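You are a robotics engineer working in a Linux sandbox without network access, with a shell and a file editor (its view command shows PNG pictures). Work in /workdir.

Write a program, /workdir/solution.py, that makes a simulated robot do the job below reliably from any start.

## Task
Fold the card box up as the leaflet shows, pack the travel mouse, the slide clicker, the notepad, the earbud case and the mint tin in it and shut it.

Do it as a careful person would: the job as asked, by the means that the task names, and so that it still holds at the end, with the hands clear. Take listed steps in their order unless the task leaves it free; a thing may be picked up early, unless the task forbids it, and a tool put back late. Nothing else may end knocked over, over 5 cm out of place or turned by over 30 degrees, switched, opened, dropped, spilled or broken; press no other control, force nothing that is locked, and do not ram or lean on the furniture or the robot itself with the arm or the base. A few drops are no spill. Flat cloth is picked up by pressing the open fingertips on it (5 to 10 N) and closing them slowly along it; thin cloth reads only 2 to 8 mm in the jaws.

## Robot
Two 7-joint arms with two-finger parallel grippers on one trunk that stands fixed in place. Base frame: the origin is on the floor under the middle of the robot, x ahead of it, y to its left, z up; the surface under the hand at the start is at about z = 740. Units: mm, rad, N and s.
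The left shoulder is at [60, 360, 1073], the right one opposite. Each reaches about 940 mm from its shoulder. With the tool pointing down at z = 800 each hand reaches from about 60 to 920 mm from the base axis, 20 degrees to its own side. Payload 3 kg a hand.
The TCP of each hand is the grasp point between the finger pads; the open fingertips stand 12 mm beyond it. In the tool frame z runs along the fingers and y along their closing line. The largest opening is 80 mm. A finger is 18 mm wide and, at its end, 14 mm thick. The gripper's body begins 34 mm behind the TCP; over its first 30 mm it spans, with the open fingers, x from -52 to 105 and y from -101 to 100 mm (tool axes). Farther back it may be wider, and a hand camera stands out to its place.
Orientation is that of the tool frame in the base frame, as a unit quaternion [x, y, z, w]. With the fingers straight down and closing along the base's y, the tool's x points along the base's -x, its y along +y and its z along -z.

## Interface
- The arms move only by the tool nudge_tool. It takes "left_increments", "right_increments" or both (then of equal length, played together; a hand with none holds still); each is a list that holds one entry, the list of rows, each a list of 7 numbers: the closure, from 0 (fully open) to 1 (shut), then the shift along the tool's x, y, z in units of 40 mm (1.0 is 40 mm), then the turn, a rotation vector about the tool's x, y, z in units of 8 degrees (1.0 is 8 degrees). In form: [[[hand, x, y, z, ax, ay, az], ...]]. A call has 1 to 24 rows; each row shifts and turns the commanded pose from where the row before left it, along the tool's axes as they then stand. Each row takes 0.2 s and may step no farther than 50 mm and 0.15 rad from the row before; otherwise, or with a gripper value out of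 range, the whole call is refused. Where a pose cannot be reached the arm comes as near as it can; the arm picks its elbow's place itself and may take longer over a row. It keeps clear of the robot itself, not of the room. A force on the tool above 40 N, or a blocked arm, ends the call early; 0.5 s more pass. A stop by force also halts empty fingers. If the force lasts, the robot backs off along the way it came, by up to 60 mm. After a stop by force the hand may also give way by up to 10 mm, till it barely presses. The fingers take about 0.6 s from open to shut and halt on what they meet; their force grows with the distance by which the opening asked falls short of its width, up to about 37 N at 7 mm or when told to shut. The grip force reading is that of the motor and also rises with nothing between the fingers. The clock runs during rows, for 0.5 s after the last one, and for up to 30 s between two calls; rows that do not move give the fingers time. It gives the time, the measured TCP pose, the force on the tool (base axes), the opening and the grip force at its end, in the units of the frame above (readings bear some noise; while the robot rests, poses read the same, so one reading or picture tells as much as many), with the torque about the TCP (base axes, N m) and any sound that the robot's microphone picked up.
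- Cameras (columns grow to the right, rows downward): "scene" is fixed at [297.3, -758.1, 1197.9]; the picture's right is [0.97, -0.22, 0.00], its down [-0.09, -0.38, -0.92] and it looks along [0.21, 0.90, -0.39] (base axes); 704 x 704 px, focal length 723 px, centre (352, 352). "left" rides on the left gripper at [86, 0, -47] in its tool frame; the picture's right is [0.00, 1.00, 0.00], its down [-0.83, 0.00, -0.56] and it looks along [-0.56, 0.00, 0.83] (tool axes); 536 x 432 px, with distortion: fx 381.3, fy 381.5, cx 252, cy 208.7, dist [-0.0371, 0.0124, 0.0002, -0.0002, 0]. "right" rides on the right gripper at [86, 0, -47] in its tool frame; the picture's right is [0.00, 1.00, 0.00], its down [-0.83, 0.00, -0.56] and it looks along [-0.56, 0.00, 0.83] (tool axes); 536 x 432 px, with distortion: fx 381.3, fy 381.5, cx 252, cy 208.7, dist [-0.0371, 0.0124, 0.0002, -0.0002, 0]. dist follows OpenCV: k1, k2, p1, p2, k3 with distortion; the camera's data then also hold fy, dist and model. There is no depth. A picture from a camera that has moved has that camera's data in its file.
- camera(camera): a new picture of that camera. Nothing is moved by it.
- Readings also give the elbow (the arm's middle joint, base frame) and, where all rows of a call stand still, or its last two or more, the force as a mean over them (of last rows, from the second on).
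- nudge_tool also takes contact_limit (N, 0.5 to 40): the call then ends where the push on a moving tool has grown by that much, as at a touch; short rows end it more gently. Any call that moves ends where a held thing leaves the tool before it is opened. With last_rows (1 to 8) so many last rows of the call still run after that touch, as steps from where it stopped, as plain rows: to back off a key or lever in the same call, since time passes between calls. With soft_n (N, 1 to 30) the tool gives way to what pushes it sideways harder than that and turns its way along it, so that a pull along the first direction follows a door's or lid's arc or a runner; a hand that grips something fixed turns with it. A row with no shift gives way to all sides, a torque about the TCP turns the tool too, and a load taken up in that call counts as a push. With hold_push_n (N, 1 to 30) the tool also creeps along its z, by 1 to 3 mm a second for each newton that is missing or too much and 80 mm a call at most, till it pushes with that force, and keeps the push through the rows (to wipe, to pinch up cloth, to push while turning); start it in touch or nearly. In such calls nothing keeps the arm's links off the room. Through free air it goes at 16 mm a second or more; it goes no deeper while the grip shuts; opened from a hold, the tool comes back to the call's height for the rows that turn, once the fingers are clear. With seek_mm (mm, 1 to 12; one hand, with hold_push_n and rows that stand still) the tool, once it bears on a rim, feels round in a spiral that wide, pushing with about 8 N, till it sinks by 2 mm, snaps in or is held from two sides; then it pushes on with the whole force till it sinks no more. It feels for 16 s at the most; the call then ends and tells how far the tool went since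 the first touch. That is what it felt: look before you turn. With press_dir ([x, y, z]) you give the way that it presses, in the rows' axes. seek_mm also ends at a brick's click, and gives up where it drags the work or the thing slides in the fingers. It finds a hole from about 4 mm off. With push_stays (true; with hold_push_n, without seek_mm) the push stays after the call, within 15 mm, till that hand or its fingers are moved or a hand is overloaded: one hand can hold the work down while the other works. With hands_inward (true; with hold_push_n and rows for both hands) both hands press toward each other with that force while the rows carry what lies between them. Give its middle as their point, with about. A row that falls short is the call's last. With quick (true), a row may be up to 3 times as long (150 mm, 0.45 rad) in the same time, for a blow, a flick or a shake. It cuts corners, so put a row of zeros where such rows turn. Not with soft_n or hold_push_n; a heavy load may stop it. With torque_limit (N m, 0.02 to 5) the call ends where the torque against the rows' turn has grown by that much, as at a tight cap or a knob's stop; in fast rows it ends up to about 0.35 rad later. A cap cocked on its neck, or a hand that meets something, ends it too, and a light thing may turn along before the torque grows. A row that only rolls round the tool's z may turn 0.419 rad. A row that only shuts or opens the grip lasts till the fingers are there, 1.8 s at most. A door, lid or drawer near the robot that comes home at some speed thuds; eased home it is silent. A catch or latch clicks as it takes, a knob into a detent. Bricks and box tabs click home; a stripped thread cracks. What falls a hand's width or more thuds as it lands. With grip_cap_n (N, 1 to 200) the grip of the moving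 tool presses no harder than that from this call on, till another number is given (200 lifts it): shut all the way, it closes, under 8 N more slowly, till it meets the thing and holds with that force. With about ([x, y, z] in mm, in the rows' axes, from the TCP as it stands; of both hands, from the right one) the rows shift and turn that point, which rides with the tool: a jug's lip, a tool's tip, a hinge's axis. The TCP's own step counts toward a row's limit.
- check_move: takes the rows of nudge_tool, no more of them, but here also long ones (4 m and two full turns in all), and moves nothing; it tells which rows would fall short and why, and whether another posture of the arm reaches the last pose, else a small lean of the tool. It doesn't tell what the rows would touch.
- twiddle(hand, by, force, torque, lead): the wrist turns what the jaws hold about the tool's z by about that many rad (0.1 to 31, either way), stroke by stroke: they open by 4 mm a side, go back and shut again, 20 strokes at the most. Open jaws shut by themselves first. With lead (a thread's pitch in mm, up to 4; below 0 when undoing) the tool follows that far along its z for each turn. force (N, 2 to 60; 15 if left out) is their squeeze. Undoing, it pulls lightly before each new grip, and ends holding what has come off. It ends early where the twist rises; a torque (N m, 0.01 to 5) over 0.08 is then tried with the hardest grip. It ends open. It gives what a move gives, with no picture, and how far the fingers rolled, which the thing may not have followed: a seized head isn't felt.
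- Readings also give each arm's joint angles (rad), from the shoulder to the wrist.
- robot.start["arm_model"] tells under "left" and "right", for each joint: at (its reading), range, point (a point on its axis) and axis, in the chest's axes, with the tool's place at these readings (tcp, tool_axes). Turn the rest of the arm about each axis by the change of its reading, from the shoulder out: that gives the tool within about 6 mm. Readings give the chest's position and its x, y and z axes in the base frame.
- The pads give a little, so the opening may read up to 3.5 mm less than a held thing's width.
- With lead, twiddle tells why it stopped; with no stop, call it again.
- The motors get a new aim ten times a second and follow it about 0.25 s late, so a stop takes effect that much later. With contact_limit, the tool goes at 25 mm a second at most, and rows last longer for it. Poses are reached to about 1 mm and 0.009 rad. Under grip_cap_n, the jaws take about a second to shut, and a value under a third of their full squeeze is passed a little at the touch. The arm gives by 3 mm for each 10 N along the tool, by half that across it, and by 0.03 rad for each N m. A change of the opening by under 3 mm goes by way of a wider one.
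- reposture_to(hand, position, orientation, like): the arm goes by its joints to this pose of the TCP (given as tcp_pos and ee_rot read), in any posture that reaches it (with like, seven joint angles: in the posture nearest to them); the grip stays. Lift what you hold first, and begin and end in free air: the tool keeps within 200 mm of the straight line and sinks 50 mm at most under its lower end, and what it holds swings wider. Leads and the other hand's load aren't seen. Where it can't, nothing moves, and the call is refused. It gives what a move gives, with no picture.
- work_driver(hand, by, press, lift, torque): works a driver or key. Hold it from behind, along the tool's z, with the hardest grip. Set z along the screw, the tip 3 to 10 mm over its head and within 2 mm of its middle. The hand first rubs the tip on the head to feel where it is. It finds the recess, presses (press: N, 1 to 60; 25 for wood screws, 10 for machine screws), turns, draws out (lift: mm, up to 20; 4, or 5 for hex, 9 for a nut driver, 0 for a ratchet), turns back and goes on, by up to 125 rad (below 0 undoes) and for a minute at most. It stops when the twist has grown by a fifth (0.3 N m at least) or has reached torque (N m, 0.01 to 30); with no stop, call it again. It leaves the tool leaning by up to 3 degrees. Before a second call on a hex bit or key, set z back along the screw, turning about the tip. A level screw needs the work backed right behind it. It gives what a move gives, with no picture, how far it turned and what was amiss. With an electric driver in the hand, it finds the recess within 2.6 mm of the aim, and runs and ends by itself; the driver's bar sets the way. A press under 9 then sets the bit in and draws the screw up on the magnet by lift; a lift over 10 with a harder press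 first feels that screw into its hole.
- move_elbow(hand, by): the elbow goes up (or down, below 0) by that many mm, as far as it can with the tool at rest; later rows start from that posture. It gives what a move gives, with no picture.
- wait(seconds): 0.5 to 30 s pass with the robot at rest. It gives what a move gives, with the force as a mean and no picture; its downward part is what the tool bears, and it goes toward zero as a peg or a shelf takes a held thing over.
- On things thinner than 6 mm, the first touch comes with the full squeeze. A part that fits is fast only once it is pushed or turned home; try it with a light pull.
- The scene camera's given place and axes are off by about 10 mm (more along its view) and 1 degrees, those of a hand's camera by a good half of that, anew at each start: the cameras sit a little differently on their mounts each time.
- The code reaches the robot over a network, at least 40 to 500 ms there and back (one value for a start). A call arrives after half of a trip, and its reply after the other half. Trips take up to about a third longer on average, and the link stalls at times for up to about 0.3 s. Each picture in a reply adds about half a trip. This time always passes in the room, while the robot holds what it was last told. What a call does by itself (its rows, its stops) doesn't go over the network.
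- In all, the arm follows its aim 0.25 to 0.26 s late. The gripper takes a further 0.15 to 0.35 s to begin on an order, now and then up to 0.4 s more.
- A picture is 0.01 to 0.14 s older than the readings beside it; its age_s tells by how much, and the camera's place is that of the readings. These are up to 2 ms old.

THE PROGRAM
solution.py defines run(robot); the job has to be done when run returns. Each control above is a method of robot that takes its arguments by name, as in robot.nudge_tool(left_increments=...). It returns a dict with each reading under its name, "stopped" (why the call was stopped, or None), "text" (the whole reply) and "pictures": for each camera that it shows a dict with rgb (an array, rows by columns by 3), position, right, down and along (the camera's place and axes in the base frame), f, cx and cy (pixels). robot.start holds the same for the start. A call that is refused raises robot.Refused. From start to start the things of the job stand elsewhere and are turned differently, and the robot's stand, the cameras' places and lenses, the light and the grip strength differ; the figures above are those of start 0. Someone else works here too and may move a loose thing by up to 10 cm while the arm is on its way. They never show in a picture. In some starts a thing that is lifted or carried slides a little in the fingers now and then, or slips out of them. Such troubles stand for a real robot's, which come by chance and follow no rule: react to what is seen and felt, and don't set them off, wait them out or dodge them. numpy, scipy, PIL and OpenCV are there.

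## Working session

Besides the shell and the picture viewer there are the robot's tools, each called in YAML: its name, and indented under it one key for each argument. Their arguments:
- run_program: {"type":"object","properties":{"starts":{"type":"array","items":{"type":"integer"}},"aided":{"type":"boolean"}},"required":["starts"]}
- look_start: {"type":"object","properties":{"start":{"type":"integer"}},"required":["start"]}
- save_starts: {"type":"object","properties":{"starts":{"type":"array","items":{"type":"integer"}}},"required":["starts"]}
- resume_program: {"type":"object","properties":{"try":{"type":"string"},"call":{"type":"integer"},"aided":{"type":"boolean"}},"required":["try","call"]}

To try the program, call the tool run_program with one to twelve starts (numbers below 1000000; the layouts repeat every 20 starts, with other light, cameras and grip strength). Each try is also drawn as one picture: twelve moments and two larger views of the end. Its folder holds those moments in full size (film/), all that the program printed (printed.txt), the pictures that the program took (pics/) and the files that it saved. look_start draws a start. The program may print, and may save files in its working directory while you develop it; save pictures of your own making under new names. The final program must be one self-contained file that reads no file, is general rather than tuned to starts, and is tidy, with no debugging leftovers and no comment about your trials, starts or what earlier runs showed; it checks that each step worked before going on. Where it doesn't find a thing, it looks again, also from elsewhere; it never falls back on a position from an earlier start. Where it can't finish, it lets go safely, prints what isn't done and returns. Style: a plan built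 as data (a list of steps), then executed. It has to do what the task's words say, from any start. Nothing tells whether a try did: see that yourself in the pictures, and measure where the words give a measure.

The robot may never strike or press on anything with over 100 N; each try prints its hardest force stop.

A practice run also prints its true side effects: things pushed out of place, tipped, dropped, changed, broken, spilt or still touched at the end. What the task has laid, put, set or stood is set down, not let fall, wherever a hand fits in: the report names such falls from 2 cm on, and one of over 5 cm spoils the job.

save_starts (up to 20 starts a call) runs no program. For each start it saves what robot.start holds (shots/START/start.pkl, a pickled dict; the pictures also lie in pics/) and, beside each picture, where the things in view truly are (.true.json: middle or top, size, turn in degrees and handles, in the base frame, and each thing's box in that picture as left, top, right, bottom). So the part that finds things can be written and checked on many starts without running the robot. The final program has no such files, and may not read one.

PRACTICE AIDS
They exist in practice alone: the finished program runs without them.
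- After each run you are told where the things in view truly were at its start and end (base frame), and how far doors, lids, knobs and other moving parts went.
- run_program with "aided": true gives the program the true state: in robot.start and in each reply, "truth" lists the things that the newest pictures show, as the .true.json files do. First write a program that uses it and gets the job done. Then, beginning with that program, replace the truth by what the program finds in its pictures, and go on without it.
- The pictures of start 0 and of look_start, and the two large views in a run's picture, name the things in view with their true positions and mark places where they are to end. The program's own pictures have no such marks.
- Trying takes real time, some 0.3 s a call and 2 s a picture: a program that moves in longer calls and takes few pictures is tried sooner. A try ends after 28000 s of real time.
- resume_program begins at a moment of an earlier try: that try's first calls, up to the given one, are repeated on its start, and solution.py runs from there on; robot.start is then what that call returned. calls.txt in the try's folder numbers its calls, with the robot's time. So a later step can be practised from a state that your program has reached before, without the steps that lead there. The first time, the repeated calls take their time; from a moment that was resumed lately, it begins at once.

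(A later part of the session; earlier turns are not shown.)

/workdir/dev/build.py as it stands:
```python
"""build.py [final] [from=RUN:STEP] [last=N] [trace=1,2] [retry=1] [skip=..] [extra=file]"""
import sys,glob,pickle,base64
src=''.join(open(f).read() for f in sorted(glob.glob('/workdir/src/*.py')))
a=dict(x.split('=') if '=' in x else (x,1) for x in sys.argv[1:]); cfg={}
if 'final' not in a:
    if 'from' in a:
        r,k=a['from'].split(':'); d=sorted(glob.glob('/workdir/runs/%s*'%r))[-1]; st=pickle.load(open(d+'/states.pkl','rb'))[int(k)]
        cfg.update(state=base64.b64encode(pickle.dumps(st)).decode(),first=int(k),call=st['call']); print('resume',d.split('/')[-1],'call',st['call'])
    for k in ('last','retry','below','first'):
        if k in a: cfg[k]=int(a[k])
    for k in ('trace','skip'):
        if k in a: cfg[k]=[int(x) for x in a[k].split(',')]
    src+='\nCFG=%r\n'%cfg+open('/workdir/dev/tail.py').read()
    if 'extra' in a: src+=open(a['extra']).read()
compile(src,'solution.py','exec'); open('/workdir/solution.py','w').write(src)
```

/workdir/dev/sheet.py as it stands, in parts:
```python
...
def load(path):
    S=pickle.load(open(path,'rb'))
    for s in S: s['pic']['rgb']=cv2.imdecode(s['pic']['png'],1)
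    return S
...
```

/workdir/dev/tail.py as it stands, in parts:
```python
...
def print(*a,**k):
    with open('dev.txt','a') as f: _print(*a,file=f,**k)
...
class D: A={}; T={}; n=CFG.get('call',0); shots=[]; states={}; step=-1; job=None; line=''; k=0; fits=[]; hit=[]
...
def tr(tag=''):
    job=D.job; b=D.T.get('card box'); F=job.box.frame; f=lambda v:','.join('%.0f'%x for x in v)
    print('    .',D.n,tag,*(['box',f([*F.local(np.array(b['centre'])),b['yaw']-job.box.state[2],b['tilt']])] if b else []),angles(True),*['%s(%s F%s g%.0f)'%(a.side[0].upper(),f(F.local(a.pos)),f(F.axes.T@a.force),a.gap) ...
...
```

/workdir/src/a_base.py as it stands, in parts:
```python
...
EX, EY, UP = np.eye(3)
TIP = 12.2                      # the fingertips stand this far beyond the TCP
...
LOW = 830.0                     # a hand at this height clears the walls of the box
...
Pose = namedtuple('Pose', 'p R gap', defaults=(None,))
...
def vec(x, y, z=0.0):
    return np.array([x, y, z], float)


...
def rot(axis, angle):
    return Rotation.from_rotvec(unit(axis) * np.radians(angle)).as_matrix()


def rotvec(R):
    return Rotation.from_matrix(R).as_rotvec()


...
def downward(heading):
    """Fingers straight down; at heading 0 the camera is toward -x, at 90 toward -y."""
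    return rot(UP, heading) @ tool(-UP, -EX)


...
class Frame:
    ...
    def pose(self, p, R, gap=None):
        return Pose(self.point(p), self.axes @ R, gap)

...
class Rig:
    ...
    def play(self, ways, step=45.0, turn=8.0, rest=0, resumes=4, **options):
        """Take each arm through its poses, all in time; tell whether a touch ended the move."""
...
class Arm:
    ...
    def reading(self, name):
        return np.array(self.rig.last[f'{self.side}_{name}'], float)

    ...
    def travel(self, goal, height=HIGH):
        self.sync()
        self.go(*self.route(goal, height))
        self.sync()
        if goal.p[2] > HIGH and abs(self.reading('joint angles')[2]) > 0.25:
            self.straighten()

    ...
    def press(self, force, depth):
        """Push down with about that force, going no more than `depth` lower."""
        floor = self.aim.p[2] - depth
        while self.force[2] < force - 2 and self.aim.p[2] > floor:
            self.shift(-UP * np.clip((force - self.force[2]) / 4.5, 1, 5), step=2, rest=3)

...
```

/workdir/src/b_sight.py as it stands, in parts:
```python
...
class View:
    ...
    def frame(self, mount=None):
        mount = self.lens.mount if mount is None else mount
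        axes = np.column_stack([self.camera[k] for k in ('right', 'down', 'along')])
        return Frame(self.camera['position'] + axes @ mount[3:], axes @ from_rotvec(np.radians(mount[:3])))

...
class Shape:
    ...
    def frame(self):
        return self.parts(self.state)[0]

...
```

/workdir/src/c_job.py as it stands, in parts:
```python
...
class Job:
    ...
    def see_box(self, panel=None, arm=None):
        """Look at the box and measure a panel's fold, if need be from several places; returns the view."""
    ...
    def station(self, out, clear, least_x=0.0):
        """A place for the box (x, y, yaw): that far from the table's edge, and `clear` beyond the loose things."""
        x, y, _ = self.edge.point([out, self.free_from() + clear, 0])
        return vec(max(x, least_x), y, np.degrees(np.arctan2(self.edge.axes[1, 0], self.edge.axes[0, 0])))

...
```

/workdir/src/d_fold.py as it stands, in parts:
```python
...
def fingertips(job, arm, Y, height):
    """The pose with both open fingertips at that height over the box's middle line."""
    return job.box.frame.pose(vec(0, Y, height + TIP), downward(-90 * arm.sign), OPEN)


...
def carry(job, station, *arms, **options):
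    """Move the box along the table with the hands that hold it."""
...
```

```bash
cd /workdir; for s in 3 9 12; do echo == $s; grep -v "^raise\|see#" runs/066_start$s/dev.txt | head -16 | cut -c1-170; done; for s in 6 19; do echo == $s; grep -A2 "HITCH" runs/066_start$s/dev.txt | grep -v "    \. " | cut -c1-170; done
```

```text
== 3
0 look over the table call 0 t=0
  table 740.1 edge 349.0 -0.0 leaf [743.3 136. ] rolls 3 fit 0.97 things err 1.8
1 raise the near side call 27 t=47 box [519 117  23]
    . 34 slide_blank:957 box -0,1,1,-0,0  L(1,199,23 F0,1,0 g80) R(-1,-111,22 F0,0,0 g80)
    . 35 slide_blank:958 box -0,1,1,-0,0  L(1,199,15 F-0,1,2 g80) R(3,-112,15 F1,-0,4 g80)
    . 36 slide_blank:960 box -0,1,1,-0,0  L(1,199,15 F-3,1,7 g80) R(3,-112,15 F1,-0,4 g80)
    . 37 slide_blank:960 box -0,1,1,-0,0  L(1,199,15 F-3,1,6 g80) R(3,-112,15 F-2,-1,5 g80)
    . 38 slide_blank:960 box -0,1,1,-0,0  L(1,199,15 F-3,0,5 g80) R(3,-112,15 F-1,-1,7 g80)
   ! 39 carry:910 row 7 (left hand): the force on the tool passed its limit at 40 
    . 39 carry:910 box 44,3,1,18,0  L(-12,194,15 F0,0,0 g80) R(66,-107,15 F-0,1,1 g80)
HITCH 39 [('lift_near_side', 1051), ('slide_blank', 967), ('carry', 910)]
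    . 39  box 44,3,1,18,0  L(-12,194,15 F0,0,0 g80) R(66,-107,15 F-0,1,1 g80)
1 raise the near side call 46 t=92 box [505 118  18]
    . 51 slide_blank:957 box 0,0,2,0,0  L(1,200,22 F1,-0,-1 g80) R(0,-111,22 F1,-1,-0 g80)
    . 52 slide_blank:958 box 1,0,1,0,0  L(-0,200,15 F-1,-1,-0 g80) R(-0,-112,15 F-1,-1,6 g80)
    . 53 slide_blank:960 box 1,0,1,0,0  L(-0,200,15 F-1,-0,5 g80) R(-0,-112,15 F-1,0,5 g80)
== 9
0 look over the table call 0 t=0
  table 741.5 edge 351.0 0.005 leaf [722.2 128. ] rolls 3 fit 0.92 things err 2.6
1 raise the near side call 27 t=44 box [511 232  30]
    . 34 slide_blank:957 box 0,-0,-0,-0,0  L(-1,200,22 F1,-0,-0 g80) R(0,-110,23 F-2,1,1 g80)
    . 35 slide_blank:958 box 0,-0,1,-0,0  L(-1,200,14 F-2,1,6 g80) R(1,-110,14 F-0,0,2 g80)
    . 36 slide_blank:960 box 0,-0,-0,-0,0  L(-1,200,14 F-2,1,7 g80) R(1,-110,14 F-0,-1,4 g80)
    . 37 slide_blank:960 box 0,-0,-0,-0,0  L(-1,200,14 F-1,-0,5 g80) R(1,-110,14 F-1,-1,6 g80)
   ! 38 carry:910 row 4 (left hand): the force on the tool passed its limit at 40 
    . 38 carry:910 box 43,1,1,27,0  L(-46,179,15 F-3,-1,6 g80) R(93,-99,15 F-1,-0,2 g80)
HITCH 38 [('lift_near_side', 1051), ('slide_blank', 967), ('carry', 910)]
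    . 38  box 43,1,1,27,0  L(-46,179,15 F-3,-1,6 g80) R(93,-99,15 F-1,-0,2 g80)
1 raise the near side call 44 t=83 box [504 233  27]
    . 49 slide_blank:957 box 1,-0,2,-0,0  L(1,200,22 F-1,-0,2 g80) R(-0,-109,23 F0,-0,1 g80)
    . 50 slide_blank:958 box 1,-0,2,-0,0  L(1,200,15 F1,1,3 g80) R(-1,-109,15 F1,-1,3 g80)
    . 51 slide_blank:960 box 1,-0,1,-0,0  L(1,200,15 F-1,1,6 g80) R(-1,-109,15 F2,0,3 g80)
    . 52 slide_blank:960 box 1,-0,1,-0,0  L(1,200,15 F-1,-0,6 g80) R(-1,-109,15 F-0,-1,5 g80)
== 12
0 look over the table call 0 t=0
  table 739.1 edge 249.0 -0.0 leaf [627.5 150. ] rolls 3 fit 0.99 things err 2.2
1 raise the near side call 29 t=46 box [442 240  15]
    . 37 slide_blank:957 box -0,0,2,0,0  L(-1,200,22 F1,0,0 g80) R(-0,-110,22 F-0,-1,-0 g80)
    . 38 slide_blank:958 box 1,-0,3,0,0  L(1,200,16 F1,0,7 g80) R(1,-110,16 F-2,-1,7 g80)
    . 39 carry:910 box 2,-3,2,0,0  L(-1,201,15 F0,-1,4 g80) R(1,-111,15 F0,-3,7 g80)
    . 40 carry:910 box 28,-2,1,6,0  L(-1,200,15 F1,-1,9 g80) R(1,-110,15 F3,-1,6 g80)
    . 41 carry:910 box 27,2,1,6,0  L(-1,200,15 F-1,0,9 g80) R(-0,-108,15 F-0,4,7 g80)
    . 48 slide_blank:957 box -0,-0,2,0,0  L(0,201,23 F1,-1,-0 g80) R(1,-111,22 F-0,0,-0 g80)
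    . 49 slide_blank:958 box -0,-0,2,0,0  L(1,200,15 F-1,-0,0 g80) R(1,-111,15 F0,1,2 g80)
    . 50 slide_blank:960 box -0,-0,2,0,0  L(0,200,15 F-1,-1,5 g80) R(1,-111,15 F0,0,2 g80)
    . 51 slide_blank:960 box -0,-0,2,0,0  L(0,200,15 F-2,-0,6 g80) R(1,-111,15 F0,-0,2 g80)
    . 52 slide_blank:960 box -0,-0,2,0,0  L(0,200,15 F-1,-1,6 g80) R(1,-111,15 F-0,-0,4 g80)
    . 53 slide_blank:960 box -0,-0,2,0,0  L(0,200,15 F-1,-0,6 g80) R(1,-111,15 F1,-0,4 g80)
    . 54 slide_blank:960 box -0,-0,2,0,0  L(0,200,15 F-1,0,6 g80) R(1,-111,15 F-0,-0,5 g80)
    . 55 slide_blank:960 box -0,-0,1,0,0  L(1,200,15 F-1,-0,6 g80) R(1,-111,15 F0,-1,9 g80)
== 6
HITCH 31 [('survey', 872), ('see_things', 807), ('view_from', 744)]
look over the table: stopped in row 8 (right hand): the arm was blocked; the commanded pose is now the measured one
--
HITCH 116 [('lift_near_side', 1051), ('slide_blank', 970)]
raise the near side: the blank does not follow the fingertips
== 19
HITCH 55 [('lift_near_side', 1051), ('slide_blank', 967), ('carry', 910)]
raise the near side: stopped in row 5 (left hand): the force on the tool passed its limit at 40 N (the readings are from after the stop); the commanded pose is now the me
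--
HITCH 72 [('lift_near_side', 1051), ('slide_blank', 967), ('carry', 910)]
raise the near side: stopped in row 4 (left hand): the force on the tool passed its limit at 40 N (the readings are from after the stop); the commanded pose is now the me
--
HITCH 122 []
set the near side square: the near side stands at only 78 degrees
```

```bash
cd /workdir; grep -v "^raise" runs/066_start12/dev.txt | sed -n '8,60p' | grep -v "slide_blank:9[56]" | cut -c1-170 | head -24; grep -E "^0 (2[4-9]|3[0-3]) " runs/066_start6/log.txt | cut -d'|' -f1,3 | cut -c1-200; grep -B3 -A1 "^HITCH 31" runs/066_start6/dev.txt | cut -c1-200; python3 -c "
import pickle;s=pickle.load(open('shots/1/start.pkl','rb'));print(s['arm_model']['left']['range'],s['arm_model']['right']['range'])"
```

```text
    . 40 carry:910 box 28,-2,1,6,0  L(-1,200,15 F1,-1,9 g80) R(1,-110,15 F3,-1,6 g80)
    . 41 carry:910 box 27,2,1,6,0  L(-1,200,15 F-1,0,9 g80) R(-0,-108,15 F-0,4,7 g80)
  see#12  0.98 moved [27  1  6] | 
    . 56 carry:910 box 2,-2,2,0,0  L(1,200,15 F-0,-2,7 g80) R(2,-112,15 F1,-2,6 g80)
    . 57 carry:910 box 8,-1,2,2,0  L(1,201,15 F-1,-0,7 g80) R(2,-112,15 F2,-1,4 g80)
    . 58 carry:910 box 7,2,2,1,0  L(1,202,15 F-1,2,7 g80) R(0,-109,15 F-1,3,7 g80)
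  see#13  0.93 moved [7 2 1] | 
    . 69 carry:910 box 3,-2,1,-0,0  L(0,200,15 F-1,-3,9 g80) R(2,-112,15 F1,-2,8 g80)
    . 70 carry:910 box 2,-1,1,1,0  L(-1,200,15 F-3,1,9 g80) R(2,-111,15 F3,-0,6 g80)
    . 71 carry:910 box 1,2,1,0,0  L(-0,200,15 F-0,2,10 g80) R(0,-109,15 F0,3,7 g80)
HITCH 72 [('lift_near_side', 1051), ('slide_blank', 970)]
    . 72  box 1,1,2,0,0  L(0,199,53 F0,-0,0 g80) R(0,-112,52 F-1,-0,0 g80)
  see#14  0.91 0.91 0.86 0.69 moved [1 2 0] ns=2 (0) | 
1 raise the near side call 80 t=157 box [362 255   0]
  see#15  0.90 moved [0 0 0] | 
   ! 85 hook:1017  (row 16: the arm would meet the other arm; short by 13.0 mm and 0.035 rad)
   ! 86 hook:1017  (row 1: the arm would meet the other arm; short by 31.0 mm and 0.035 rad)
HITCH 86 [('lift_near_side', 1054), ('hook', 1017), ('travel', 242)]
    . 86  box -0,-0,2,-0,0  R(-117,-41,92 F1,0,-0 g80)
   ! 87 clear_hands:1594  (row 1: the arm would meet the other arm; short by 8.0 mm and 0.0 rad)
   ! 88 clear_hands:1594  (row 1: the arm would meet the other arm; short by 8.0 mm and 0.0 rad)
   ! 89 clear_hands:1594  (row 1: the arm would meet the other arm; short by 8.0 mm and 0.0 rad)
   ! 90 clear_hands:1594  (row 1: the arm would meet the other arm; short by 8.0 mm and 0.0 rad)
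   ! 91 clear_hands:1594  (row 1: the arm would meet the other arm; short by 8.0 mm and 0.0 rad)
0 24 43 nudge_ view_from:744 | [492,-331,1113] [0.5,0,-0.4,1.9,0,1.8,0] F[-0,1,-0] g80.1
0 25 45 repost straighten:252 | [492,-332,1113] [0.5,0,-0.4,1.9,0,1.8,0] F[1,-0,-0] g80.1
0 27 48 nudge_ view_from:744 | [491,-152,1053] [0.6,0.2,-0.2,1.9,0.2,1.7,0.3] F[0,0,-0] g80.1
0 29 51 nudge_ view_from:744 | [361,-39,1032] [0.7,0,-0.1,2.2,0.4,1.5,0.5] F[-0,0,-0] g80.1
0 31 55 nudge_ view_from:744 | [671,-93,1032] [0.4,1.1,-0.1,0.5,0.3,2.2,0.4] F[-0,0,1] g80.1
0 32 59 nudge_ park:732 | [400,-269,1021] [0.6,-0.6,-0.3,2.7,-0.2,1,0.4] F[1,0,-0] g80.1
0 33 61 repost straighten:252 | [400,-269,1021] [0.3,-0.6,-0,2.7,-0,1,0.3] F[0,1,-0] g80.1
0 look over the table call 0 t=0
   ! 31 view_from:744 row 8 (right hand): the arm was blocked; the commanded pose is n (row 8: the arm is stretched; short by 39.0 mm and 0.0 rad)
HITCH 31 [('survey', 872), ('see_things', 807), ('view_from', 744)]
    . 31  box -0,0,2,0,0 
[[-2.86234, 2.86234], [-1.72788, 1.72788], [-2.86234, 2.86234], [0.10472, 3.03687], [-2.86234, 2.86234], [-0.57596, 3.12414], [-3.64774, 2.07694]] [[-2.86234, 2.86234], [-1.72788, 1.72788], [-2.86234, 2.86234], [0.10472, 3.03687], [-2.86234, 2.86234], [-0.57596, 3.12414], [-3.64774, 2.07694]]
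```

```bash
cd /workdir; cat > dev/x.py <<'E'
def extra(job):
    np.set_printoptions(precision=2)
    arms, spots = (job.left, job.right), (200, -110); L=job.left
    job.see_box()
    for arm, Y in zip(arms, spots): arm.travel(fingertips(job, arm, Y, 25))
    job.rig.play({arm: [fingertips(job, arm, Y, 10)] for arm, Y in zip(arms, spots)})
    home=job.box.state.copy()
    def show(t): print(t,'err',(L.pos-L.aim.p).round(1),np.degrees(rotvec(L.aim.R.T@L.ori)).round(1),L.reading('joint angles'),L.force.round(),job.right.force.round(),L.reading('wrist_torque'))
    st=job.station(112,200); show('start')
    for u in (.1,.2,.3,.4,.5,0):
        job.box.state[:3]=home[:3]+(st-home[:3])*u
        job.rig.play({arm: [fingertips(job, arm, Y, 10)] for arm, Y in zip(arms, spots)},step=12,turn=3); show('air %.1f'%u)
    job.rig.play({arm: [fingertips(job, arm, Y, 0)] for arm, Y in zip(arms, spots)}, step=2.5, rest=3); show('down')
    for u in np.arange(.04,.5,.04):
        job.box.state[:3]=home[:3]+(st-home[:3])*u
        job.rig.play({arm: [fingertips(job, arm, Y, 0)] for arm, Y in zip(arms, spots)},step=12,turn=3); show('%.2f'%u)
E
python3 dev/build.py from=066_start9:1 extra=dev/x.py
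```

```text
resume 066_start9 call 27
```

resume_program:
  try: "066_start9"
  call: 27
  aided: true

```text
start 9: the program ran to its end; ended at 81 s after 24 calls; force stops 1, the hardest at 40 N; side effects: desk box lid is still touched; picture: runs/067_start9/film.png
truly, at the start (base frame, mm): card box middle [511.0, 232.0, 741.0], turned 30.0 degrees; travel mouse middle [440.0, -66.0, 754.0], turned 73.0 degrees; card box inside top [510.0, 234.0, 743.0], turned 30.0 degrees; slide clicker middle [630.0, -68.0, 749.0], turned 24.0 degrees; notepad middle [509.0, -196.0, 750.0], turned -55.0 degrees; earbud case middle [711.0, -244.0, 751.0], turned -139.0 degrees; mint tin middle [602.0, -227.0, 749.0], turned -158.0 degrees; black bag roll middle [550.0, -325.0, 822.0], turned -90.0 degrees; blue bag roll middle [455.0, -325.0, 822.0], turned -90.0 degrees; green bag roll middle [645.0, -325.0, 822.0], turned -90.0 degrees; card box back wall middle [458.0, 325.0, 741.0], turned to -0.0 degrees (shut 90.0, open 0.0); rod middle [550.0, -414.0, 760.0], turned -90.0 degrees; card box left side middle [406.0, 172.0, 741.0], turned to 0.0 degrees (shut 90.0, open 0.0); card box front wall middle [564.0, 140.0, 741.0], turned to -0.0 degrees (shut 90.0, open 0.0); card box right side middle [616.0, 293.0, 741.0], turned to 0.0 degrees (shut 90.0, open 0.0); card box left back ear middle [353.0, 264.0, 741.0], turned to 0.0 degrees (shut 90.0, open 0.0)
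truly, at the end (base frame, mm): card box middle [501.0, 220.0, 742.0], turned 22.0 degrees; travel mouse middle [440.0, -66.0, 754.0], turned 73.0 degrees; card box inside top [500.0, 221.0, 743.0], turned 22.0 degrees; card box lid middle [422.0, 411.0, 741.0], turned to 0.0 degrees (shut 90.0, open 0.0); card box front wall middle [541.0, 121.0, 741.0], turned to -0.0 degrees (shut 90.0, open 0.0); card box wall top middle [551.0, 95.0, 742.0], turned to 0.3 degrees (shut 90.0, open 0.0); card box inner wall middle [562.0, 70.0, 742.0], turned to 0.0 degrees (shut 90.0, open 0.0); card box back wall middle [460.0, 318.0, 742.0], turned to -0.0 degrees (shut 90.0, open 0.0); card box lid flap middle [386.0, 501.0, 742.0], turned to 0.1 degrees (shut 90.0, open 0.0); card box left front ear middle [429.0, 74.0, 742.0], turned to 0.0 degrees (shut 90.0, open 0.0); card box right lid wing middle [524.0, 456.0, 742.0], turned to 0.1 degrees (shut 90.0, open 0.0); card box left lid wing middle [318.0, 372.0, 742.0], turned to 0.4 degrees (shut 90.0, open 0.0); card box right front ear middle [653.0, 166.0, 742.0], turned to 0.0 degrees (shut 90.0, open 0.0); card box right back ear middle [573.0, 363.0, 742.0], turned to 0.0 degrees (shut 90.0, open 0.0); card box left back ear middle [349.0, 272.0, 742.0], turned to 0.0 degrees (shut 90.0, open 0.0); card box left side middle [388.0, 174.0, 742.0], turned to 0.0 degrees (shut 90.0, open 0.0)
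truly, parts that move: card box back wall turns from 90 (shut) to 0 (open) degrees: -0 at the start, -0 to -0 on the way, -0 at the end; card box left side turns from 90 (shut) to 0 (open) degrees: 0 at the start, 0 to 0 on the way, 0 at the end; card box front wall turns from 90 (shut) to 0 (open) degrees: -0 at the start, -0 to -0 on the way, -0 at the end; card box right side turns from 90 (shut) to 0 (open) degrees: 0 at the start, 0 to 0 on the way, 0 at the end; card box left back ear turns from 90 (shut) to 0 (open) degrees: 0 at the start, 0 to 0 on the way, 0 at the end; card box wall top turns from 90 (shut) to 0 (open) degrees: -0 at the start, -0 to 0.3 on the way, 0.3 at the end; card box right back ear turns from 90 (shut) to 0 (open) degrees: 0 at the start, 0 to 0 on the way, 0 at the end; card box left front ear turns from 90 (shut) to 0 (open) degrees: -0 at the start, -0 to -0 on the way, 0 at the end
Traceback (most recent call last):
  File "solution.py", line 1742, in run
    if 'extra' in globals(): extra(job)
                             ~~~~~^^^^^
  File "solution.py", line 1765, in extra
    job.rig.play({arm: [fingertips(job, arm, Y, 0)] for arm, Y in zip(arms, spots)},step=12,turn=3); show('%.2f'%u)
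    ~~~~~~~~~~~~^^^^^^^^^^^^^^^^^^^^^^^^^^^^^^^^^^^^^^^^^^^^^^^^^^^^^^^^^^^^^^^^^^^^^^^^^^^^^^^^^^^
  File "solution.py", line 167, in play
    raise Hitch(stopped)
<run_path>.Hitch: stopped in row 1 (left hand): the force on the tool passed its limit at 40 N (the readings are from after the stop); the commanded pose is now the measured one

 step -1 hitches []
```

```bash
cd /workdir; cat $(ls -d runs/* | tail -1)/dev.txt | cut -c1-170
```

```text
  see#0  0.93 moved [0 1 0] | 
start err [ 1.4 -0.3 -0.7] [-0.  -0.3 -0. ] [-0.06  0.3  -0.01  2.81  0.24  0.04 -1.36] [ 0. -0. -0.] [ 0. -0.  0.] [ 0.03 -0.01 -0.01]
air 0.1 err [ 0.6  0.2 -2.2] [ 0.1 -0.3 -0.1] [-0.07  0.31 -0.01  2.79  0.22  0.04 -1.39] [ 0.  1. -1.] [0. 0. 0.] [ 0.    0.   -0.04]
air 0.2 err [ 1.2 -0.2 -2.8] [ 0.1 -0.3 -0.1] [-0.07  0.32 -0.01  2.78  0.19  0.05 -1.42] [-0.  0. -0.] [ 0. -0.  1.] [ 0.01 -0.02 -0.01]
air 0.3 err [ 1.   0.2 -2.9] [ 0.1 -0.3  0.2] [-0.07  0.32 -0.01  2.77  0.17  0.06 -1.46] [ 0. -0. -0.] [ 0.  0. -0.] [0.01 0.   0.  ]
air 0.4 err [ 1.4  0.6 -2.6] [ 0.1 -0.3  0. ] [-0.07  0.33 -0.01  2.75  0.14  0.07 -1.48] [-0.  0.  0.] [ 0. -0. -1.] [-0.03 -0.01  0.01]
air 0.5 err [ 1.4  0.1 -3.2] [ 0.  -0.3 -0. ] [-0.07  0.33 -0.01  2.74  0.12  0.07 -1.51] [ 0.  1. -0.] [ 0. -0. -0.] [-0.01  0.01 -0.03]
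air 0.0 err [ 1.4  0.7 -3.8] [-0.1 -0.2 -0. ] [-0.07  0.31 -0.01  2.8   0.23  0.02 -1.35] [ 1.  0. -0.] [-0.  0. -0.] [ 0.01 -0.03  0.  ]
down err [1.8 0.5 1.2] [ 0.  -0.2  0.1] [-0.07  0.33 -0.    2.8   0.23  0.01 -1.35] [-1.  4. 14.] [ 1. -0.  2.] [ 0.01  0.2  -0.06]
0.04 err [ 0.8 -0.2  1.5] [ 0.  -0.2 -0.3] [-0.07  0.33 -0.01  2.79  0.22  0.01 -1.35] [-4.  0. 14.] [2. 1. 4.] [-0.01  0.11  0.14]
0.08 err [ 0.9 -0.2  1.5] [-0.1 -0.1 -0.3] [-0.07  0.34 -0.01  2.79  0.21  0.02 -1.37] [-4.  0. 13.] [3. 0. 6.] [-0.02  0.03  0.21]
0.12 err [ 0.7 -0.6  1.3] [-0.1 -0.1 -0.6] [-0.07  0.34 -0.01  2.78  0.2   0.02 -1.38] [-6.  0. 15.] [2. 2. 3.] [-0.01  0.1   0.15]
0.16 err [ 0.6 -0.8  1.4] [-0.1 -0.1 -0.5] [-0.07  0.34 -0.01  2.78  0.19  0.02 -1.39] [-5. -0. 15.] [ 2. -1.  5.] [0.04 0.06 0.26]
0.20 err [ 0.8 -0.4  1.6] [-0.   0.  -0.5] [-0.07  0.34 -0.01  2.77  0.18  0.03 -1.4 ] [-6. -0. 15.] [2. 1. 4.] [-0.03  0.1   0.14]
0.24 err [0.6 0.1 1.4] [-0.   0.  -0.3] [-0.07  0.34 -0.01  2.77  0.17  0.03 -1.41] [-3. -2. 13.] [4. 2. 6.] [-0.05  0.16  0.19]
0.28 err [ 0.3 -0.   1.4] [-0.   0.  -0.3] [-0.07  0.34 -0.01  2.77  0.16  0.04 -1.42] [-5. -1. 15.] [2. 0. 6.] [-0.01  0.08  0.23]
0.32 err [-0.1  0.3  1.5] [-0.   0.  -0.5] [-0.07  0.34 -0.01  2.76  0.15  0.04 -1.44] [-5. -0. 16.] [3. 1. 6.] [0.02 0.06 0.23]
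0.36 err [-0.3  0.5  1.4] [-0.   0.  -0.6] [-0.07  0.35 -0.02  2.76  0.14  0.04 -1.45] [-6.  1. 15.] [2. 1. 6.] [0.02 0.02 0.16]
   ! 51 extra:1765 row 1 (left hand): the force on the tool passed its limit at 40 
end t=81 real 27 table 741.5 
```

```bash
cd /workdir; grep -h -A2 "! .* carry" runs/064_start{1,11,14,16,12,2,5}/printed.txt runs/066_start{3,19}/dev.txt | grep -v "HITCH\|^--" | cut -c1-150 | uniq | head -30; for s in 1 11 14 16; do grep -E "^1 " runs/064_start$s/log.txt | grep -E "carry" | head -2 | cut -c1-200; done
```

```text
   ! 37 carry:902 row 4 (left hand): the force on the tool passed its limit at 40 
    . 37  box 75,-0,2,-2,0  L(81,198,16 F1,-0,0 g80) R(68,-112,15 F-0,0,1 g80)
   ! 65 carry:902 row 4 (left hand): the force on the tool passed its limit at 40 
    . 65  box 12,0,2,-1,0  L(14,199,15 F0,-0,1 g80) R(11,-113,16 F0,-0,0 g80)
   ! 34 carry:902 row 9 (left hand): the force on the tool passed its limit at 40 
    . 34  box 24,-1,2,-14,0  L(48,199,15 F1,1,2 g80) R(0,-107,15 F0,-1,0 g80)
   ! 52 carry:902 row 5 (left hand): the force on the tool passed its limit at 40 
    . 52  box 5,8,2,0,0  L(0,207,15 F0,1,2 g80) R(2,-99,15 F-0,0,1 g80)
   ! 39 carry:902 row 3 (left hand): the force on the tool passed its limit at 40 
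    . 39  box 3,-25,2,0,0  L(1,174,15 F-0,2,5 g80) R(3,-136,16 F1,-0,1 g80)
   ! 54 carry:902 row 6 (left hand): the force on the tool passed its limit at 40 
    . 54  box 2,-6,2,0,0  L(3,194,16 F0,1,3 g80) R(3,-115,16 F-0,1,0 g80)
   ! 39 carry:910 row 7 (left hand): the force on the tool passed its limit at 40 
    . 39 carry:910 box 44,3,1,18,0  L(-12,194,15 F0,0,0 g80) R(66,-107,15 F-0,1,1 g80)
   ! 56 carry:910 row 9 (left hand): the force on the tool passed its limit at 40 
    . 56 carry:910 box 19,2,2,8,0  L(-2,200,15 F2,-1,1 g80) R(6,-111,15 F-0,-0,2 g80)
   ! 55 carry:910 row 5 (left hand): the force on the tool passed its limit at 40 
    . 55 carry:910 box 10,1,2,9,0  L(-21,198,15 F-1,0,2 g80) R(25,-110,15 F-2,-1,1 g80)
   ! 72 carry:910 row 4 (left hand): the force on the tool passed its limit at 40 
    . 72 carry:910 box 5,0,2,7,0  L(-16,198,16 F-1,-0,0 g80) R(23,-108,15 F-0,-0,0 g80)
1 36 63 nudge_ carry:902 | [504,275,755] [-0,0.5,0.2,2.5,-0.3,0.2,-1.2] F[4,-1,14] g80.0 | [492,-36,755] [0.6,0.6,0.1,2.2,-0.1,0.4,-0.8] F[3,-6,12] g79.3
1 37 65 nudge_ carry:902 | [491,277,756] [-0,0.4,0.1,2.5,-0.3,0.2,-1.2] F[1,-0,0] g79.9 | [479,-34,755] [0.6,0.6,0.1,2.2,-0.1,0.3,-0.8] F[-0,0,1] g79.9
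1 34 62 nudge_ carry:902 | [559,291,756] [-0,0.5,0.1,2.3,-0.2,0.3,-1.4] F[1,1,2] g79.9 | [511,-16,755] [0.6,0.6,0.1,2.1,-0.1,0.4,-0.7] F[0,-1,0] g79.9
1 49 96 nudge_ carry:902 | [515,289,755] [-0,0.5,0.1,2.5,-0.3,0.2,-1.2] F[4,2,14] g80.1 | [514,-20,755] [0.5,0.6,0.1,2.1,-0.2,0.4,-0.8] F[-3,3,16] g79.8
1 41 80 nudge_ carry:902 | [552,282,755] [-0.1,0.5,0.2,2.3,-0.3,0.3,-1] F[0,-5,19] g79.7 | [592,-26,755] [0.4,0.8,0.2,1.9,-0.2,0.5,-1] F[1,-8,15] g79.7
1 42 82 nudge_ carry:902 | [562,286,755] [-0.1,0.5,0.2,2.3,-0.4,0.3,-1.1] F[-6,0,22] g79.8 | [565,-24,755] [0.4,0.7,0.1,2,-0.2,0.5,-0.9] F[5,-2,11] g79.8
1 38 70 nudge_ carry:902 | [446,250,755] [0,0.4,0.2,2.6,-0.4,0.1,-0.7] F[1,-7,19] g80.0 | [522,-50,755] [0.5,0.6,0.1,2.2,-0.1,0.4,-1.1] F[1,-5,14] g79.7
1 39 74 nudge_ carry:902 | [416,259,755] [0,0.4,0.1,2.7,-0.6,0.1,-0.9] F[5,-1,20] g79.1 | [415,-52,755] [0.7,0.5,0,2.4,-0.1,0.2,-0.8] F[5,-1,12] g79.5
```

```bash
cd /workdir; cat > dev/x.py <<'E'
def extra(job):
    arms=(job.left, job.right)
    home=job.box.state[:3].copy(); st=job.station(112,214)
    def true(): b=D.T['card box']; job.box.state[:3]=*b['centre'][:2],b['yaw']
    for spots,hp in (((108,-165),0),((200,-110),0),((240,-40),0),((108,-165),12)):
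        for goal in (st,home,st,home):
            true()
            for arm, Y in zip(arms, spots): arm.travel(fingertips(job, arm, Y, 25),LOW)
            job.rig.play({arm: [fingertips(job, arm, Y, 8)] for arm, Y in zip(arms, spots)})
            job.rig.play({arm: [fingertips(job, arm, Y, 1)] for arm, Y in zip(arms, spots)}, step=2.5, rest=3)
            for arm in arms: arm.press(12,8)
            try: carry(job,goal,*arms,**(dict(hold_push_n=hp) if hp else {}))
            except Hitch as e: print(job.rig.last['text'][:600] if D.k<1 else ''); D.k+=1
            tr(str(spots))
            job.rig.play({arm: [Pose(arm.aim.p + UP * 20, arm.aim.R)] for arm in arms})
E
python3 dev/build.py from=066_start9:1 extra=dev/x.py
```

```text
resume 066_start9 call 27
```

resume_program:
  try: "066_start9"
  call: 27
  aided: true

```text
start 9: the program ran to its end; ended at 329 s after 179 calls; force stops 13, the hardest at 40 N; side effects: none; picture: runs/068_start9/film.png
truly, at the start (base frame, mm): card box middle [511.0, 232.0, 741.0], turned 30.0 degrees; travel mouse middle [440.0, -66.0, 754.0], turned 73.0 degrees; card box inside top [510.0, 234.0, 743.0], turned 30.0 degrees; slide clicker middle [630.0, -68.0, 749.0], turned 24.0 degrees; notepad middle [509.0, -196.0, 750.0], turned -55.0 degrees; earbud case middle [711.0, -244.0, 751.0], turned -139.0 degrees; mint tin middle [602.0, -227.0, 749.0], turned -158.0 degrees; black bag roll middle [550.0, -325.0, 822.0], turned -90.0 degrees; blue bag roll middle [455.0, -325.0, 822.0], turned -90.0 degrees; green bag roll middle [645.0, -325.0, 822.0], turned -90.0 degrees; card box back wall middle [458.0, 325.0, 741.0], turned to -0.0 degrees (shut 90.0, open 0.0); rod middle [550.0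, -414.0, 760.0], turned -90.0 degrees; card box left side middle [406.0, 172.0, 741.0], turned to 0.0 degrees (shut 90.0, open 0.0); card box front wall middle [564.0, 140.0, 741.0], turned to -0.0 degrees (shut 90.0, open 0.0); card box right side middle [616.0, 293.0, 741.0], turned to 0.0 degrees (shut 90.0, open 0.0); card box left back ear middle [353.0, 264.0, 741.0], turned to 0.0 degrees (shut 90.0, open 0.0)
truly, at the end (base frame, mm): card box middle [471.0, 201.0, 742.0], turned 5.0 degrees; travel mouse middle [440.0, -66.0, 754.0], turned 73.0 degrees; card box inside top [471.0, 203.0, 743.0], turned 5.0 degrees; earbud case middle [711.0, -244.0, 751.0], turned -139.0 degrees; card box inner wall middle [486.0, 40.0, 742.0], turned to 0.1 degrees (shut 90.0, open 0.0); card box back wall middle [461.0, 307.0, 741.0], turned to 0.0 degrees (shut 90.0, open 0.0); card box wall top middle [484.0, 68.0, 742.0], turned to -0.1 degrees (shut 90.0, open 0.0); card box front wall middle [481.0, 95.0, 742.0], turned to -0.0 degrees (shut 90.0, open 0.0); card box lid middle [452.0, 408.0, 741.0], turned to -0.0 degrees (shut 90.0, open 0.0); card box right back ear middle [582.0, 318.0, 742.0], turned to 0.2 degrees (shut 90.0, open 0.0); card box left back ear middle [341.0, 295.0, 742.0], turned to 0.2 degrees (shut 90.0, open 0.0); card box right front ear middle [602.0, 105.0, 742.0], turned to 0.1 degrees (shut 90.0, open 0.0); card box left front ear middle [361.0, 83.0, 742.0], turned to 0.0 degrees (shut 90.0, open 0.0); card box right lid wing middle [562.0, 421.0, 742.0], turned to 0.2 degrees (shut 90.0, open 0.0); card box left lid wing middle [341.0, 400.0, 742.0], turned to 0.4 degrees (shut 90.0, open 0.0); card box right side middle [592.0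, 212.0, 742.0], turned to 0.1 degrees (shut 90.0, open 0.0)
truly, parts that move: card box back wall turns from 90 (shut) to 0 (open) degrees: -0 at the start, -0 to -0 on the way, 0 at the end; card box left side turns from 90 (shut) to 0 (open) degrees: 0 at the start, 0 to 0.2 on the way, 0.2 at the end; card box front wall turns from 90 (shut) to 0 (open) degrees: -0 at the start, -0.1 to 0.1 on the way, -0 at the end; card box right side turns from 90 (shut) to 0 (open) degrees: 0 at the start, 0 to 0.1 on the way, 0.1 at the end; card box left back ear turns from 90 (shut) to 0 (open) degrees: 0 at the start, 0 to 0.2 on the way, 0.2 at the end; card box lid flap turns from 90 (shut) to 0 (open) degrees: 0 at the start, 0 to 0.2 on the way, 0.2 at the end; card box right lid wing turns from 90 (shut) to 0 (open) degrees: 0 at the start, 0 to 0.2 on the way, 0.2 at the end; card box lid turns from 90 (shut) to 0 (open) degrees: 0 at the start, 0 to 0 on the way, -0 at the end
 step -1 hitches []
```

```bash
cd /workdir; cat $(ls -d runs/* | tail -1)/dev.txt | cut -c1-600
```

```text
    . 38 (108, -165) box 20,7,-0,11,0  L(2,108,14 F0,3,12 g80) R(4,-162,14 F5,-0,14 g79)
   ! 50 carry:910 row 6 (right hand): the force on the tool passed its limit at 40
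t: 87.5
left_tcp_pos: [459.2, 315.9, 755.4]
left_ee_rot: [0.597, 0.802, 0.0, 0.001]
left_ft_force: [1.7, 0.0, 0.2]
left_wrist_torque: [0.02, 0.05, -0.01]
left_finger_gap: 80.1
left_grip_force: 0.1
left_joint angles: [-0.072, 0.386, 0.105, 2.653, -0.342, 0.112, -0.915]
left_elbow: [254.9, 364.8, 1335.0]
right_tcp_pos: [538.6, 54.7, 755.3]
right_ee_rot: [0.804, -0.595, 0.0, 0.0]
right_ft_force: [0.3, -0.3, 1.2]
right_wrist_torque: [-0.02, 0.04, -0.03]
right_finger_gap: 80.0
right_grip_force: 0.0
right_joint angles: [0.368, 0.798, 0.351, 1.829, -0.452, 0.595, -0.867]
right_elbow: [311.2, -233.7, 
    . 50 (108, -165) box -31,-8,1,-15,0  L(-2,98,14 F1,-1,0 g80) R(-65,-167,14 F0,-0,1 g80)
   ! 61 carry:910 row 6 (right hand): the force on the tool passed its limit at 40

    . 61 (108, -165) box 22,10,1,12,0  L(0,113,14 F-1,-0,0 g80) R(40,-157,14 F-0,-1,1 g80)
   ! 72 carry:910 row 6 (right hand): the force on the tool passed its limit at 40

    . 72 (108, -165) box -25,-6,1,-14,0  L(0,100,14 F-1,0,1 g80) R(-57,-166,14 F1,1,3 g80)
   ! 83 carry:910 row 3 (left hand): the force on the tool passed its limit at 40 

    . 83 (200, -110) box 26,15,-0,14,0  L(-21,208,14 F-0,-1,1 g80) R(54,-92,14 F-1,-1,3 g80)
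    . 94 (200, -110) box -8,-1,1,-6,0  L(1,200,14 F2,0,9 g80) R(0,-111,13 F-4,-1,12 g80)
   ! 105 carry:910 row 9 (left hand): the force on the tool passed its limit at 40 

    . 105 (200, -110) box 22,16,1,14,0  L(-17,208,14 F-2,-1,5 g80) R(37,-97,14 F-0,-0,1 g80)
   ! 116 carry:910 row 4 (left hand): the force on the tool passed its limit at 40 

    . 116 (200, -110) box -28,-2,-0,-14,0  L(20,192,14 F-0,0,0 g80) R(-54,-109,14 F-0,1,1 g80)
   ! 128 carry:910 row 3 (left hand): the force on the tool passed its limit at 40 

    . 128 (240, -40) box 25,19,-0,16,0  L(-35,251,14 F-2,-2,5 g80) R(36,-20,14 F-1,-2,6 g80)
   ! 138 carry:910 row 4 (right hand): the force on the tool passed its limit at 40

    . 138 (240, -40) box -26,-1,-0,-13,0  L(26,235,14 F-1,0,1 g80) R(-29,-42,14 F1,-0,2 g80)
   ! 150 carry:910 row 4 (left hand): the force on the tool passed its limit at 40 

    . 150 (240, -40) box 24,18,-0,15,0  L(-32,249,14 F-2,-1,3 g80) R(32,-24,14 F-1,-2,3 g80)
   ! 162 carry:910 row 4 (right hand): the force on the tool passed its limit at 40

    . 162 (240, -40) box -28,-2,-0,-13,0  L(27,234,14 F-0,0,0 g80) R(-30,-41,14 F-0,-1,2 g80)
   ! 172 carry:910 row 8 (right hand): the force on the tool passed its limit at 40

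    . 172 (108, -165) box 14,7,1,9,0  L(1,113,14 F-0,1,-0 g80) R(11,-160,14 F2,-2,1 g80)
   ! 184 carry:910 row 3 (right hand): the force on the tool passed its limit at 40

    . 184 (108, -165) box -40,-6,1,-20,0  L(-3,97,14 F-1,-0,2 g80) R(-95,-161,14 F0,0,1 g80)
    . 195 (108, -165) box 8,3,-0,4,0  L(1,108,14 F-0,4,10 g80) R(3,-163,14 F4,-2,12 g79)
   ! 205 carry:910 row 3 (right hand): the force on the tool passed its limit at 40

    . 205 (108, -165) box -50,-7,1,-25,0  L(-3,93,14 F0,-0,0 g80) R(-118,-155,14 F-1,-1,0 g80)
end t=329 real 356 table 741.5 
```

```bash
cd /workdir; grep -h "drawn" runs/064_start*/printed.txt; cat > dev/x.py <<'E'
def extra(job):
    arms=(job.left, job.right); spots=(200,-110)
    home=vec(500,220,15); st=vec(470,200,0)
    def true(): b=D.T['card box']; job.box.state[:3]=*b['centre'][:2],b['yaw']
    def ft(arm,Y,h):
        R=downward(-90*arm.sign)@rot(EY,lean)@rot(EX,roll)
        low=max((R@vec(x,y,TIP))[2]*-1 for x in (-8.5,8.5) for y in (-gap/2-14,gap/2+14))
        return job.box.frame.pose(vec(0,Y,h+low),R,gap)
    for gap,lean,roll,F in ((80,0,0,22),(0,0,0,14),(80,-20,0,14),(80,20,0,14),(0,-20,0,14),(80,-40,0,14)):
        for goal in (st,home,st):
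            true(); p0=job.box.state[:3].copy()
            for arm, Y in zip(arms, spots): arm.travel(ft(arm, Y, 25),LOW)
            job.rig.play({arm: [ft(arm, Y, 8)] for arm, Y in zip(arms, spots)})
            job.rig.play({arm: [ft(arm, Y, 0)] for arm, Y in zip(arms, spots)}, step=2.5, rest=3)
            for arm in arms: arm.press(F,10)
            try: carry(job,goal,*arms)
            except Hitch as e: pass
            tr(str((gap,lean,F))+str((goal-p0).round()))
            job.rig.play({arm: [Pose(arm.aim.p + UP * 20, arm.aim.R)] for arm in arms})
E
python3 dev/build.py from=066_start9:1 extra=dev/x.py
```

```text
resume 066_start9 call 27
```

resume_program:
  try: "066_start9"
  call: 27
  aided: true

```text
start 9: the program ran to its end; ended at 357 s after 193 calls; force stops 8, the hardest at 42 N; side effects: none; picture: runs/069_start9/film.png
truly, at the start (base frame, mm): card box middle [511.0, 232.0, 741.0], turned 30.0 degrees; travel mouse middle [440.0, -66.0, 754.0], turned 73.0 degrees; card box inside top [510.0, 234.0, 743.0], turned 30.0 degrees; slide clicker middle [630.0, -68.0, 749.0], turned 24.0 degrees; notepad middle [509.0, -196.0, 750.0], turned -55.0 degrees; earbud case middle [711.0, -244.0, 751.0], turned -139.0 degrees; mint tin middle [602.0, -227.0, 749.0], turned -158.0 degrees; black bag roll middle [550.0, -325.0, 822.0], turned -90.0 degrees; blue bag roll middle [455.0, -325.0, 822.0], turned -90.0 degrees; green bag roll middle [645.0, -325.0, 822.0], turned -90.0 degrees; card box back wall middle [458.0, 325.0, 741.0], turned to -0.0 degrees (shut 90.0, open 0.0); rod middle [550.0, -414.0, 760.0], turned -90.0 degrees; card box left side middle [406.0, 172.0, 741.0], turned to 0.0 degrees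 (shut 90.0, open 0.0); card box front wall middle [564.0, 140.0, 741.0], turned to -0.0 degrees (shut 90.0, open 0.0); card box right side middle [616.0, 293.0, 741.0], turned to 0.0 degrees (shut 90.0, open 0.0); card box left back ear middle [353.0, 264.0, 741.0], turned to 0.0 degrees (shut 90.0, open 0.0)
truly, at the end (base frame, mm): card box middle [479.0, 203.0, 742.0], turned 1.0 degrees; travel mouse middle [440.0, -66.0, 754.0], turned 73.0 degrees; card box inside top [479.0, 205.0, 743.0], turned 1.0 degrees; card box front wall middle [481.0, 97.0, 742.0], turned to -0.0 degrees (shut 90.0, open 0.0); card box lid middle [474.0, 410.0, 741.0], turned to -0.0 degrees (shut 90.0, open 0.0); card box wall top middle [482.0, 69.0, 742.0], turned to 0.8 degrees (shut 90.0, open 0.0); card box inner wall middle [482.0, 41.0, 742.0], turned to -0.0 degrees (shut 90.0, open 0.0); card box back wall middle [476.0, 309.0, 741.0], turned to 0.0 degrees (shut 90.0, open 0.0); card box lid flap middle [472.0, 507.0, 742.0], turned to 0.0 degrees (shut 90.0, open 0.0); card box left lid wing middle [363.0, 411.0, 742.0], turned to 0.5 degrees (shut 90.0, open 0.0); card box left front ear middle [360.0, 93.0, 742.0], turned to 0.1 degrees (shut 90.0, open 0.0); card box right lid wing middle [585.0, 416.0, 742.0], turned to 0.3 degrees (shut 90.0, open 0.0); card box right front ear middle [602.0, 98.0, 742.0], turned to 0.1 degrees (shut 90.0, open 0.0); card box left back ear middle [355.0, 306.0, 742.0], turned to 0.0 degrees (shut 90.0, open 0.0); card box right back ear middle [597.0, 311.0, 742.0], turned to 0.0 degrees (shut 90.0, open 0.0); card box left side middle [357.0, 200.0, 742.0], turned to 0.1 degrees (shut 90.0, open 0.0)
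truly, parts that move: card box back wall turns from 90 (shut) to 0 (open) degrees: -0 at the start, -0.1 to -0 on the way, 0 at the end; card box left side turns from 90 (shut) to 0 (open) degrees: 0 at the start, 0 to 0.1 on the way, 0.1 at the end; card box front wall turns from 90 (shut) to 0 (open) degrees: -0 at the start, -0.1 to -0 on the way, -0 at the end; card box right side turns from 90 (shut) to 0 (open) degrees: 0 at the start, 0 to 0 on the way, 0 at the end; card box left back ear turns from 90 (shut) to 0 (open) degrees: 0 at the start, 0 to 0 on the way, 0 at the end; card box lid flap turns from 90 (shut) to 0 (open) degrees: 0 at the start, -0.1 to 0.3 on the way, 0 at the end; card box right lid wing turns from 90 (shut) to 0 (open) degrees: 0 at the start, 0 to 0.3 on the way, 0.3 at the end; card box lid turns from 90 (shut) to 0 (open) degrees: 0 at the start, 0 to 0.1 on the way, -0 at the end
 step -1 hitches []
```

```bash
cd /workdir; cat $(ls -d runs/* | tail -1)/dev.txt | cut -c1-150 | sed 's/: the force on the tool passed its limit//'
```

```text
   ! 38 carry:910 row 3 (left hand) at 40 
    . 38 (80, 0, 22)[-41. -32. -30.] box 37,30,1,28,0  L(-56,206,14 F0,0,0 g80) R(92,-65,14 F-0,-1,1 g80)
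   ! 51 carry:910 row 3 (left hand) at 40 
    . 51 (80, 0, 22)[ -7. -10. -13.] box 8,7,1,12,0  L(-33,202,14 F-0,-1,0 g80) R(36,-99,14 F1,0,2 g80)
   ! 63 carry:910 row 3 (left hand) at 40 
    . 63 (80, 0, 22)[-36. -29. -27.] box 34,27,1,25,0  L(-50,209,14 F-2,0,4 g80) R(82,-74,14 F0,2,2 g80)
   ! 75 carry:910 row 3 (left hand) at 40 
    . 75 (0, 0, 14)[-34. -27. -25.] box 31,25,1,24,0  L(-47,208,15 F0,-0,-0 g8) R(78,-76,14 F-1,-0,1 g0)
   ! 86 carry:910 row 3 (left hand) at 40 
    . 86 (0, 0, 14)[-1. -5. -9.] box 1,5,1,8,0  L(-26,203,14 F-1,-1,2 g0) R(20,-105,14 F2,-0,1 g0)
   ! 99 carry:910 row 6 (left hand) at 40 
    . 99 (0, 0, 14)[-30. -24. -23.] box 22,17,1,17,0  L(-34,210,14 F-0,0,2 g0) R(52,-90,14 F0,-1,0 g0)
   ! 110 carry:910 row 4 (left hand) at 40 
    . 110 (80, -20, 14)[-22. -17. -17.] box 16,14,1,14,0  L(-31,209,16 F-3,-1,10 g80) R(46,-94,16 F0,-2,3 g80)
    . 120 (80, -20, 14)[14.  6.  1.] box -1,0,1,0,0  L(-1,201,16 F-4,1,12 g80) R(-2,-111,16 F-5,-3,13 g80)
    . 131 (80, -20, 14)[-29. -20. -15.] box 7,4,1,3,0  L(-0,200,16 F-1,3,13 g80) R(4,-109,16 F5,1,12 g79)
    . 141 (80, 20, 14)[-6. -4. -3.] box 2,1,-0,1,0  L(-0,200,16 F-3,2,18 g80) R(3,-109,16 F4,-0,8 g80)
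    . 153 (80, 20, 14)[28. 20. 14.] box -6,-0,1,-4,0  L(2,199,16 F3,-0,13 g80) R(-1,-109,16 F-7,-1,12 g80)
    . 163 (80, 20, 14)[-24. -18. -11.] box 8,2,-0,3,0  L(-1,200,16 F-2,2,16 g80) R(2,-109,16 F4,-1,10 g80)
    . 174 (0, -20, 14)[-7. -2. -2.] box 3,1,-0,1,0  L(-0,201,16 F-2,2,14 g0) R(4,-110,16 F5,0,10 g0)
    . 185 (0, -20, 14)[28. 19. 14.] box -4,1,1,-3,0  L(1,202,16 F4,-0,15 g0) R(-2,-111,16 F-8,-1,15 g0)
    . 196 (0, -20, 14)[-26. -20. -12.] box 5,2,1,3,0  L(1,201,16 F-3,3,9 g0) R(4,-108,16 F6,1,14 g0)
    . 205 (80, -40, 14)[-4. -2. -2.] box 5,2,1,2,0  L(-1,203,19 F-4,2,12 g80) R(3,-111,19 F5,1,12 g80)
   ! 211 carry:910 row 4 (right hand) at 42
    . 211 (80, -40, 14)[26. 19. 13.] box -29,-4,1,-11,0  L(16,188,19 F1,0,2 g80) R(-39,-118,19 F0,2,1 g80)
    . 219 (80, -40, 14)[-3. -9. -4.] box 9,4,1,1,0  L(1,202,19 F-4,2,14 g80) R(4,-109,19 F5,4,13 g80)
end t=357 real 357 table 741.5 
```

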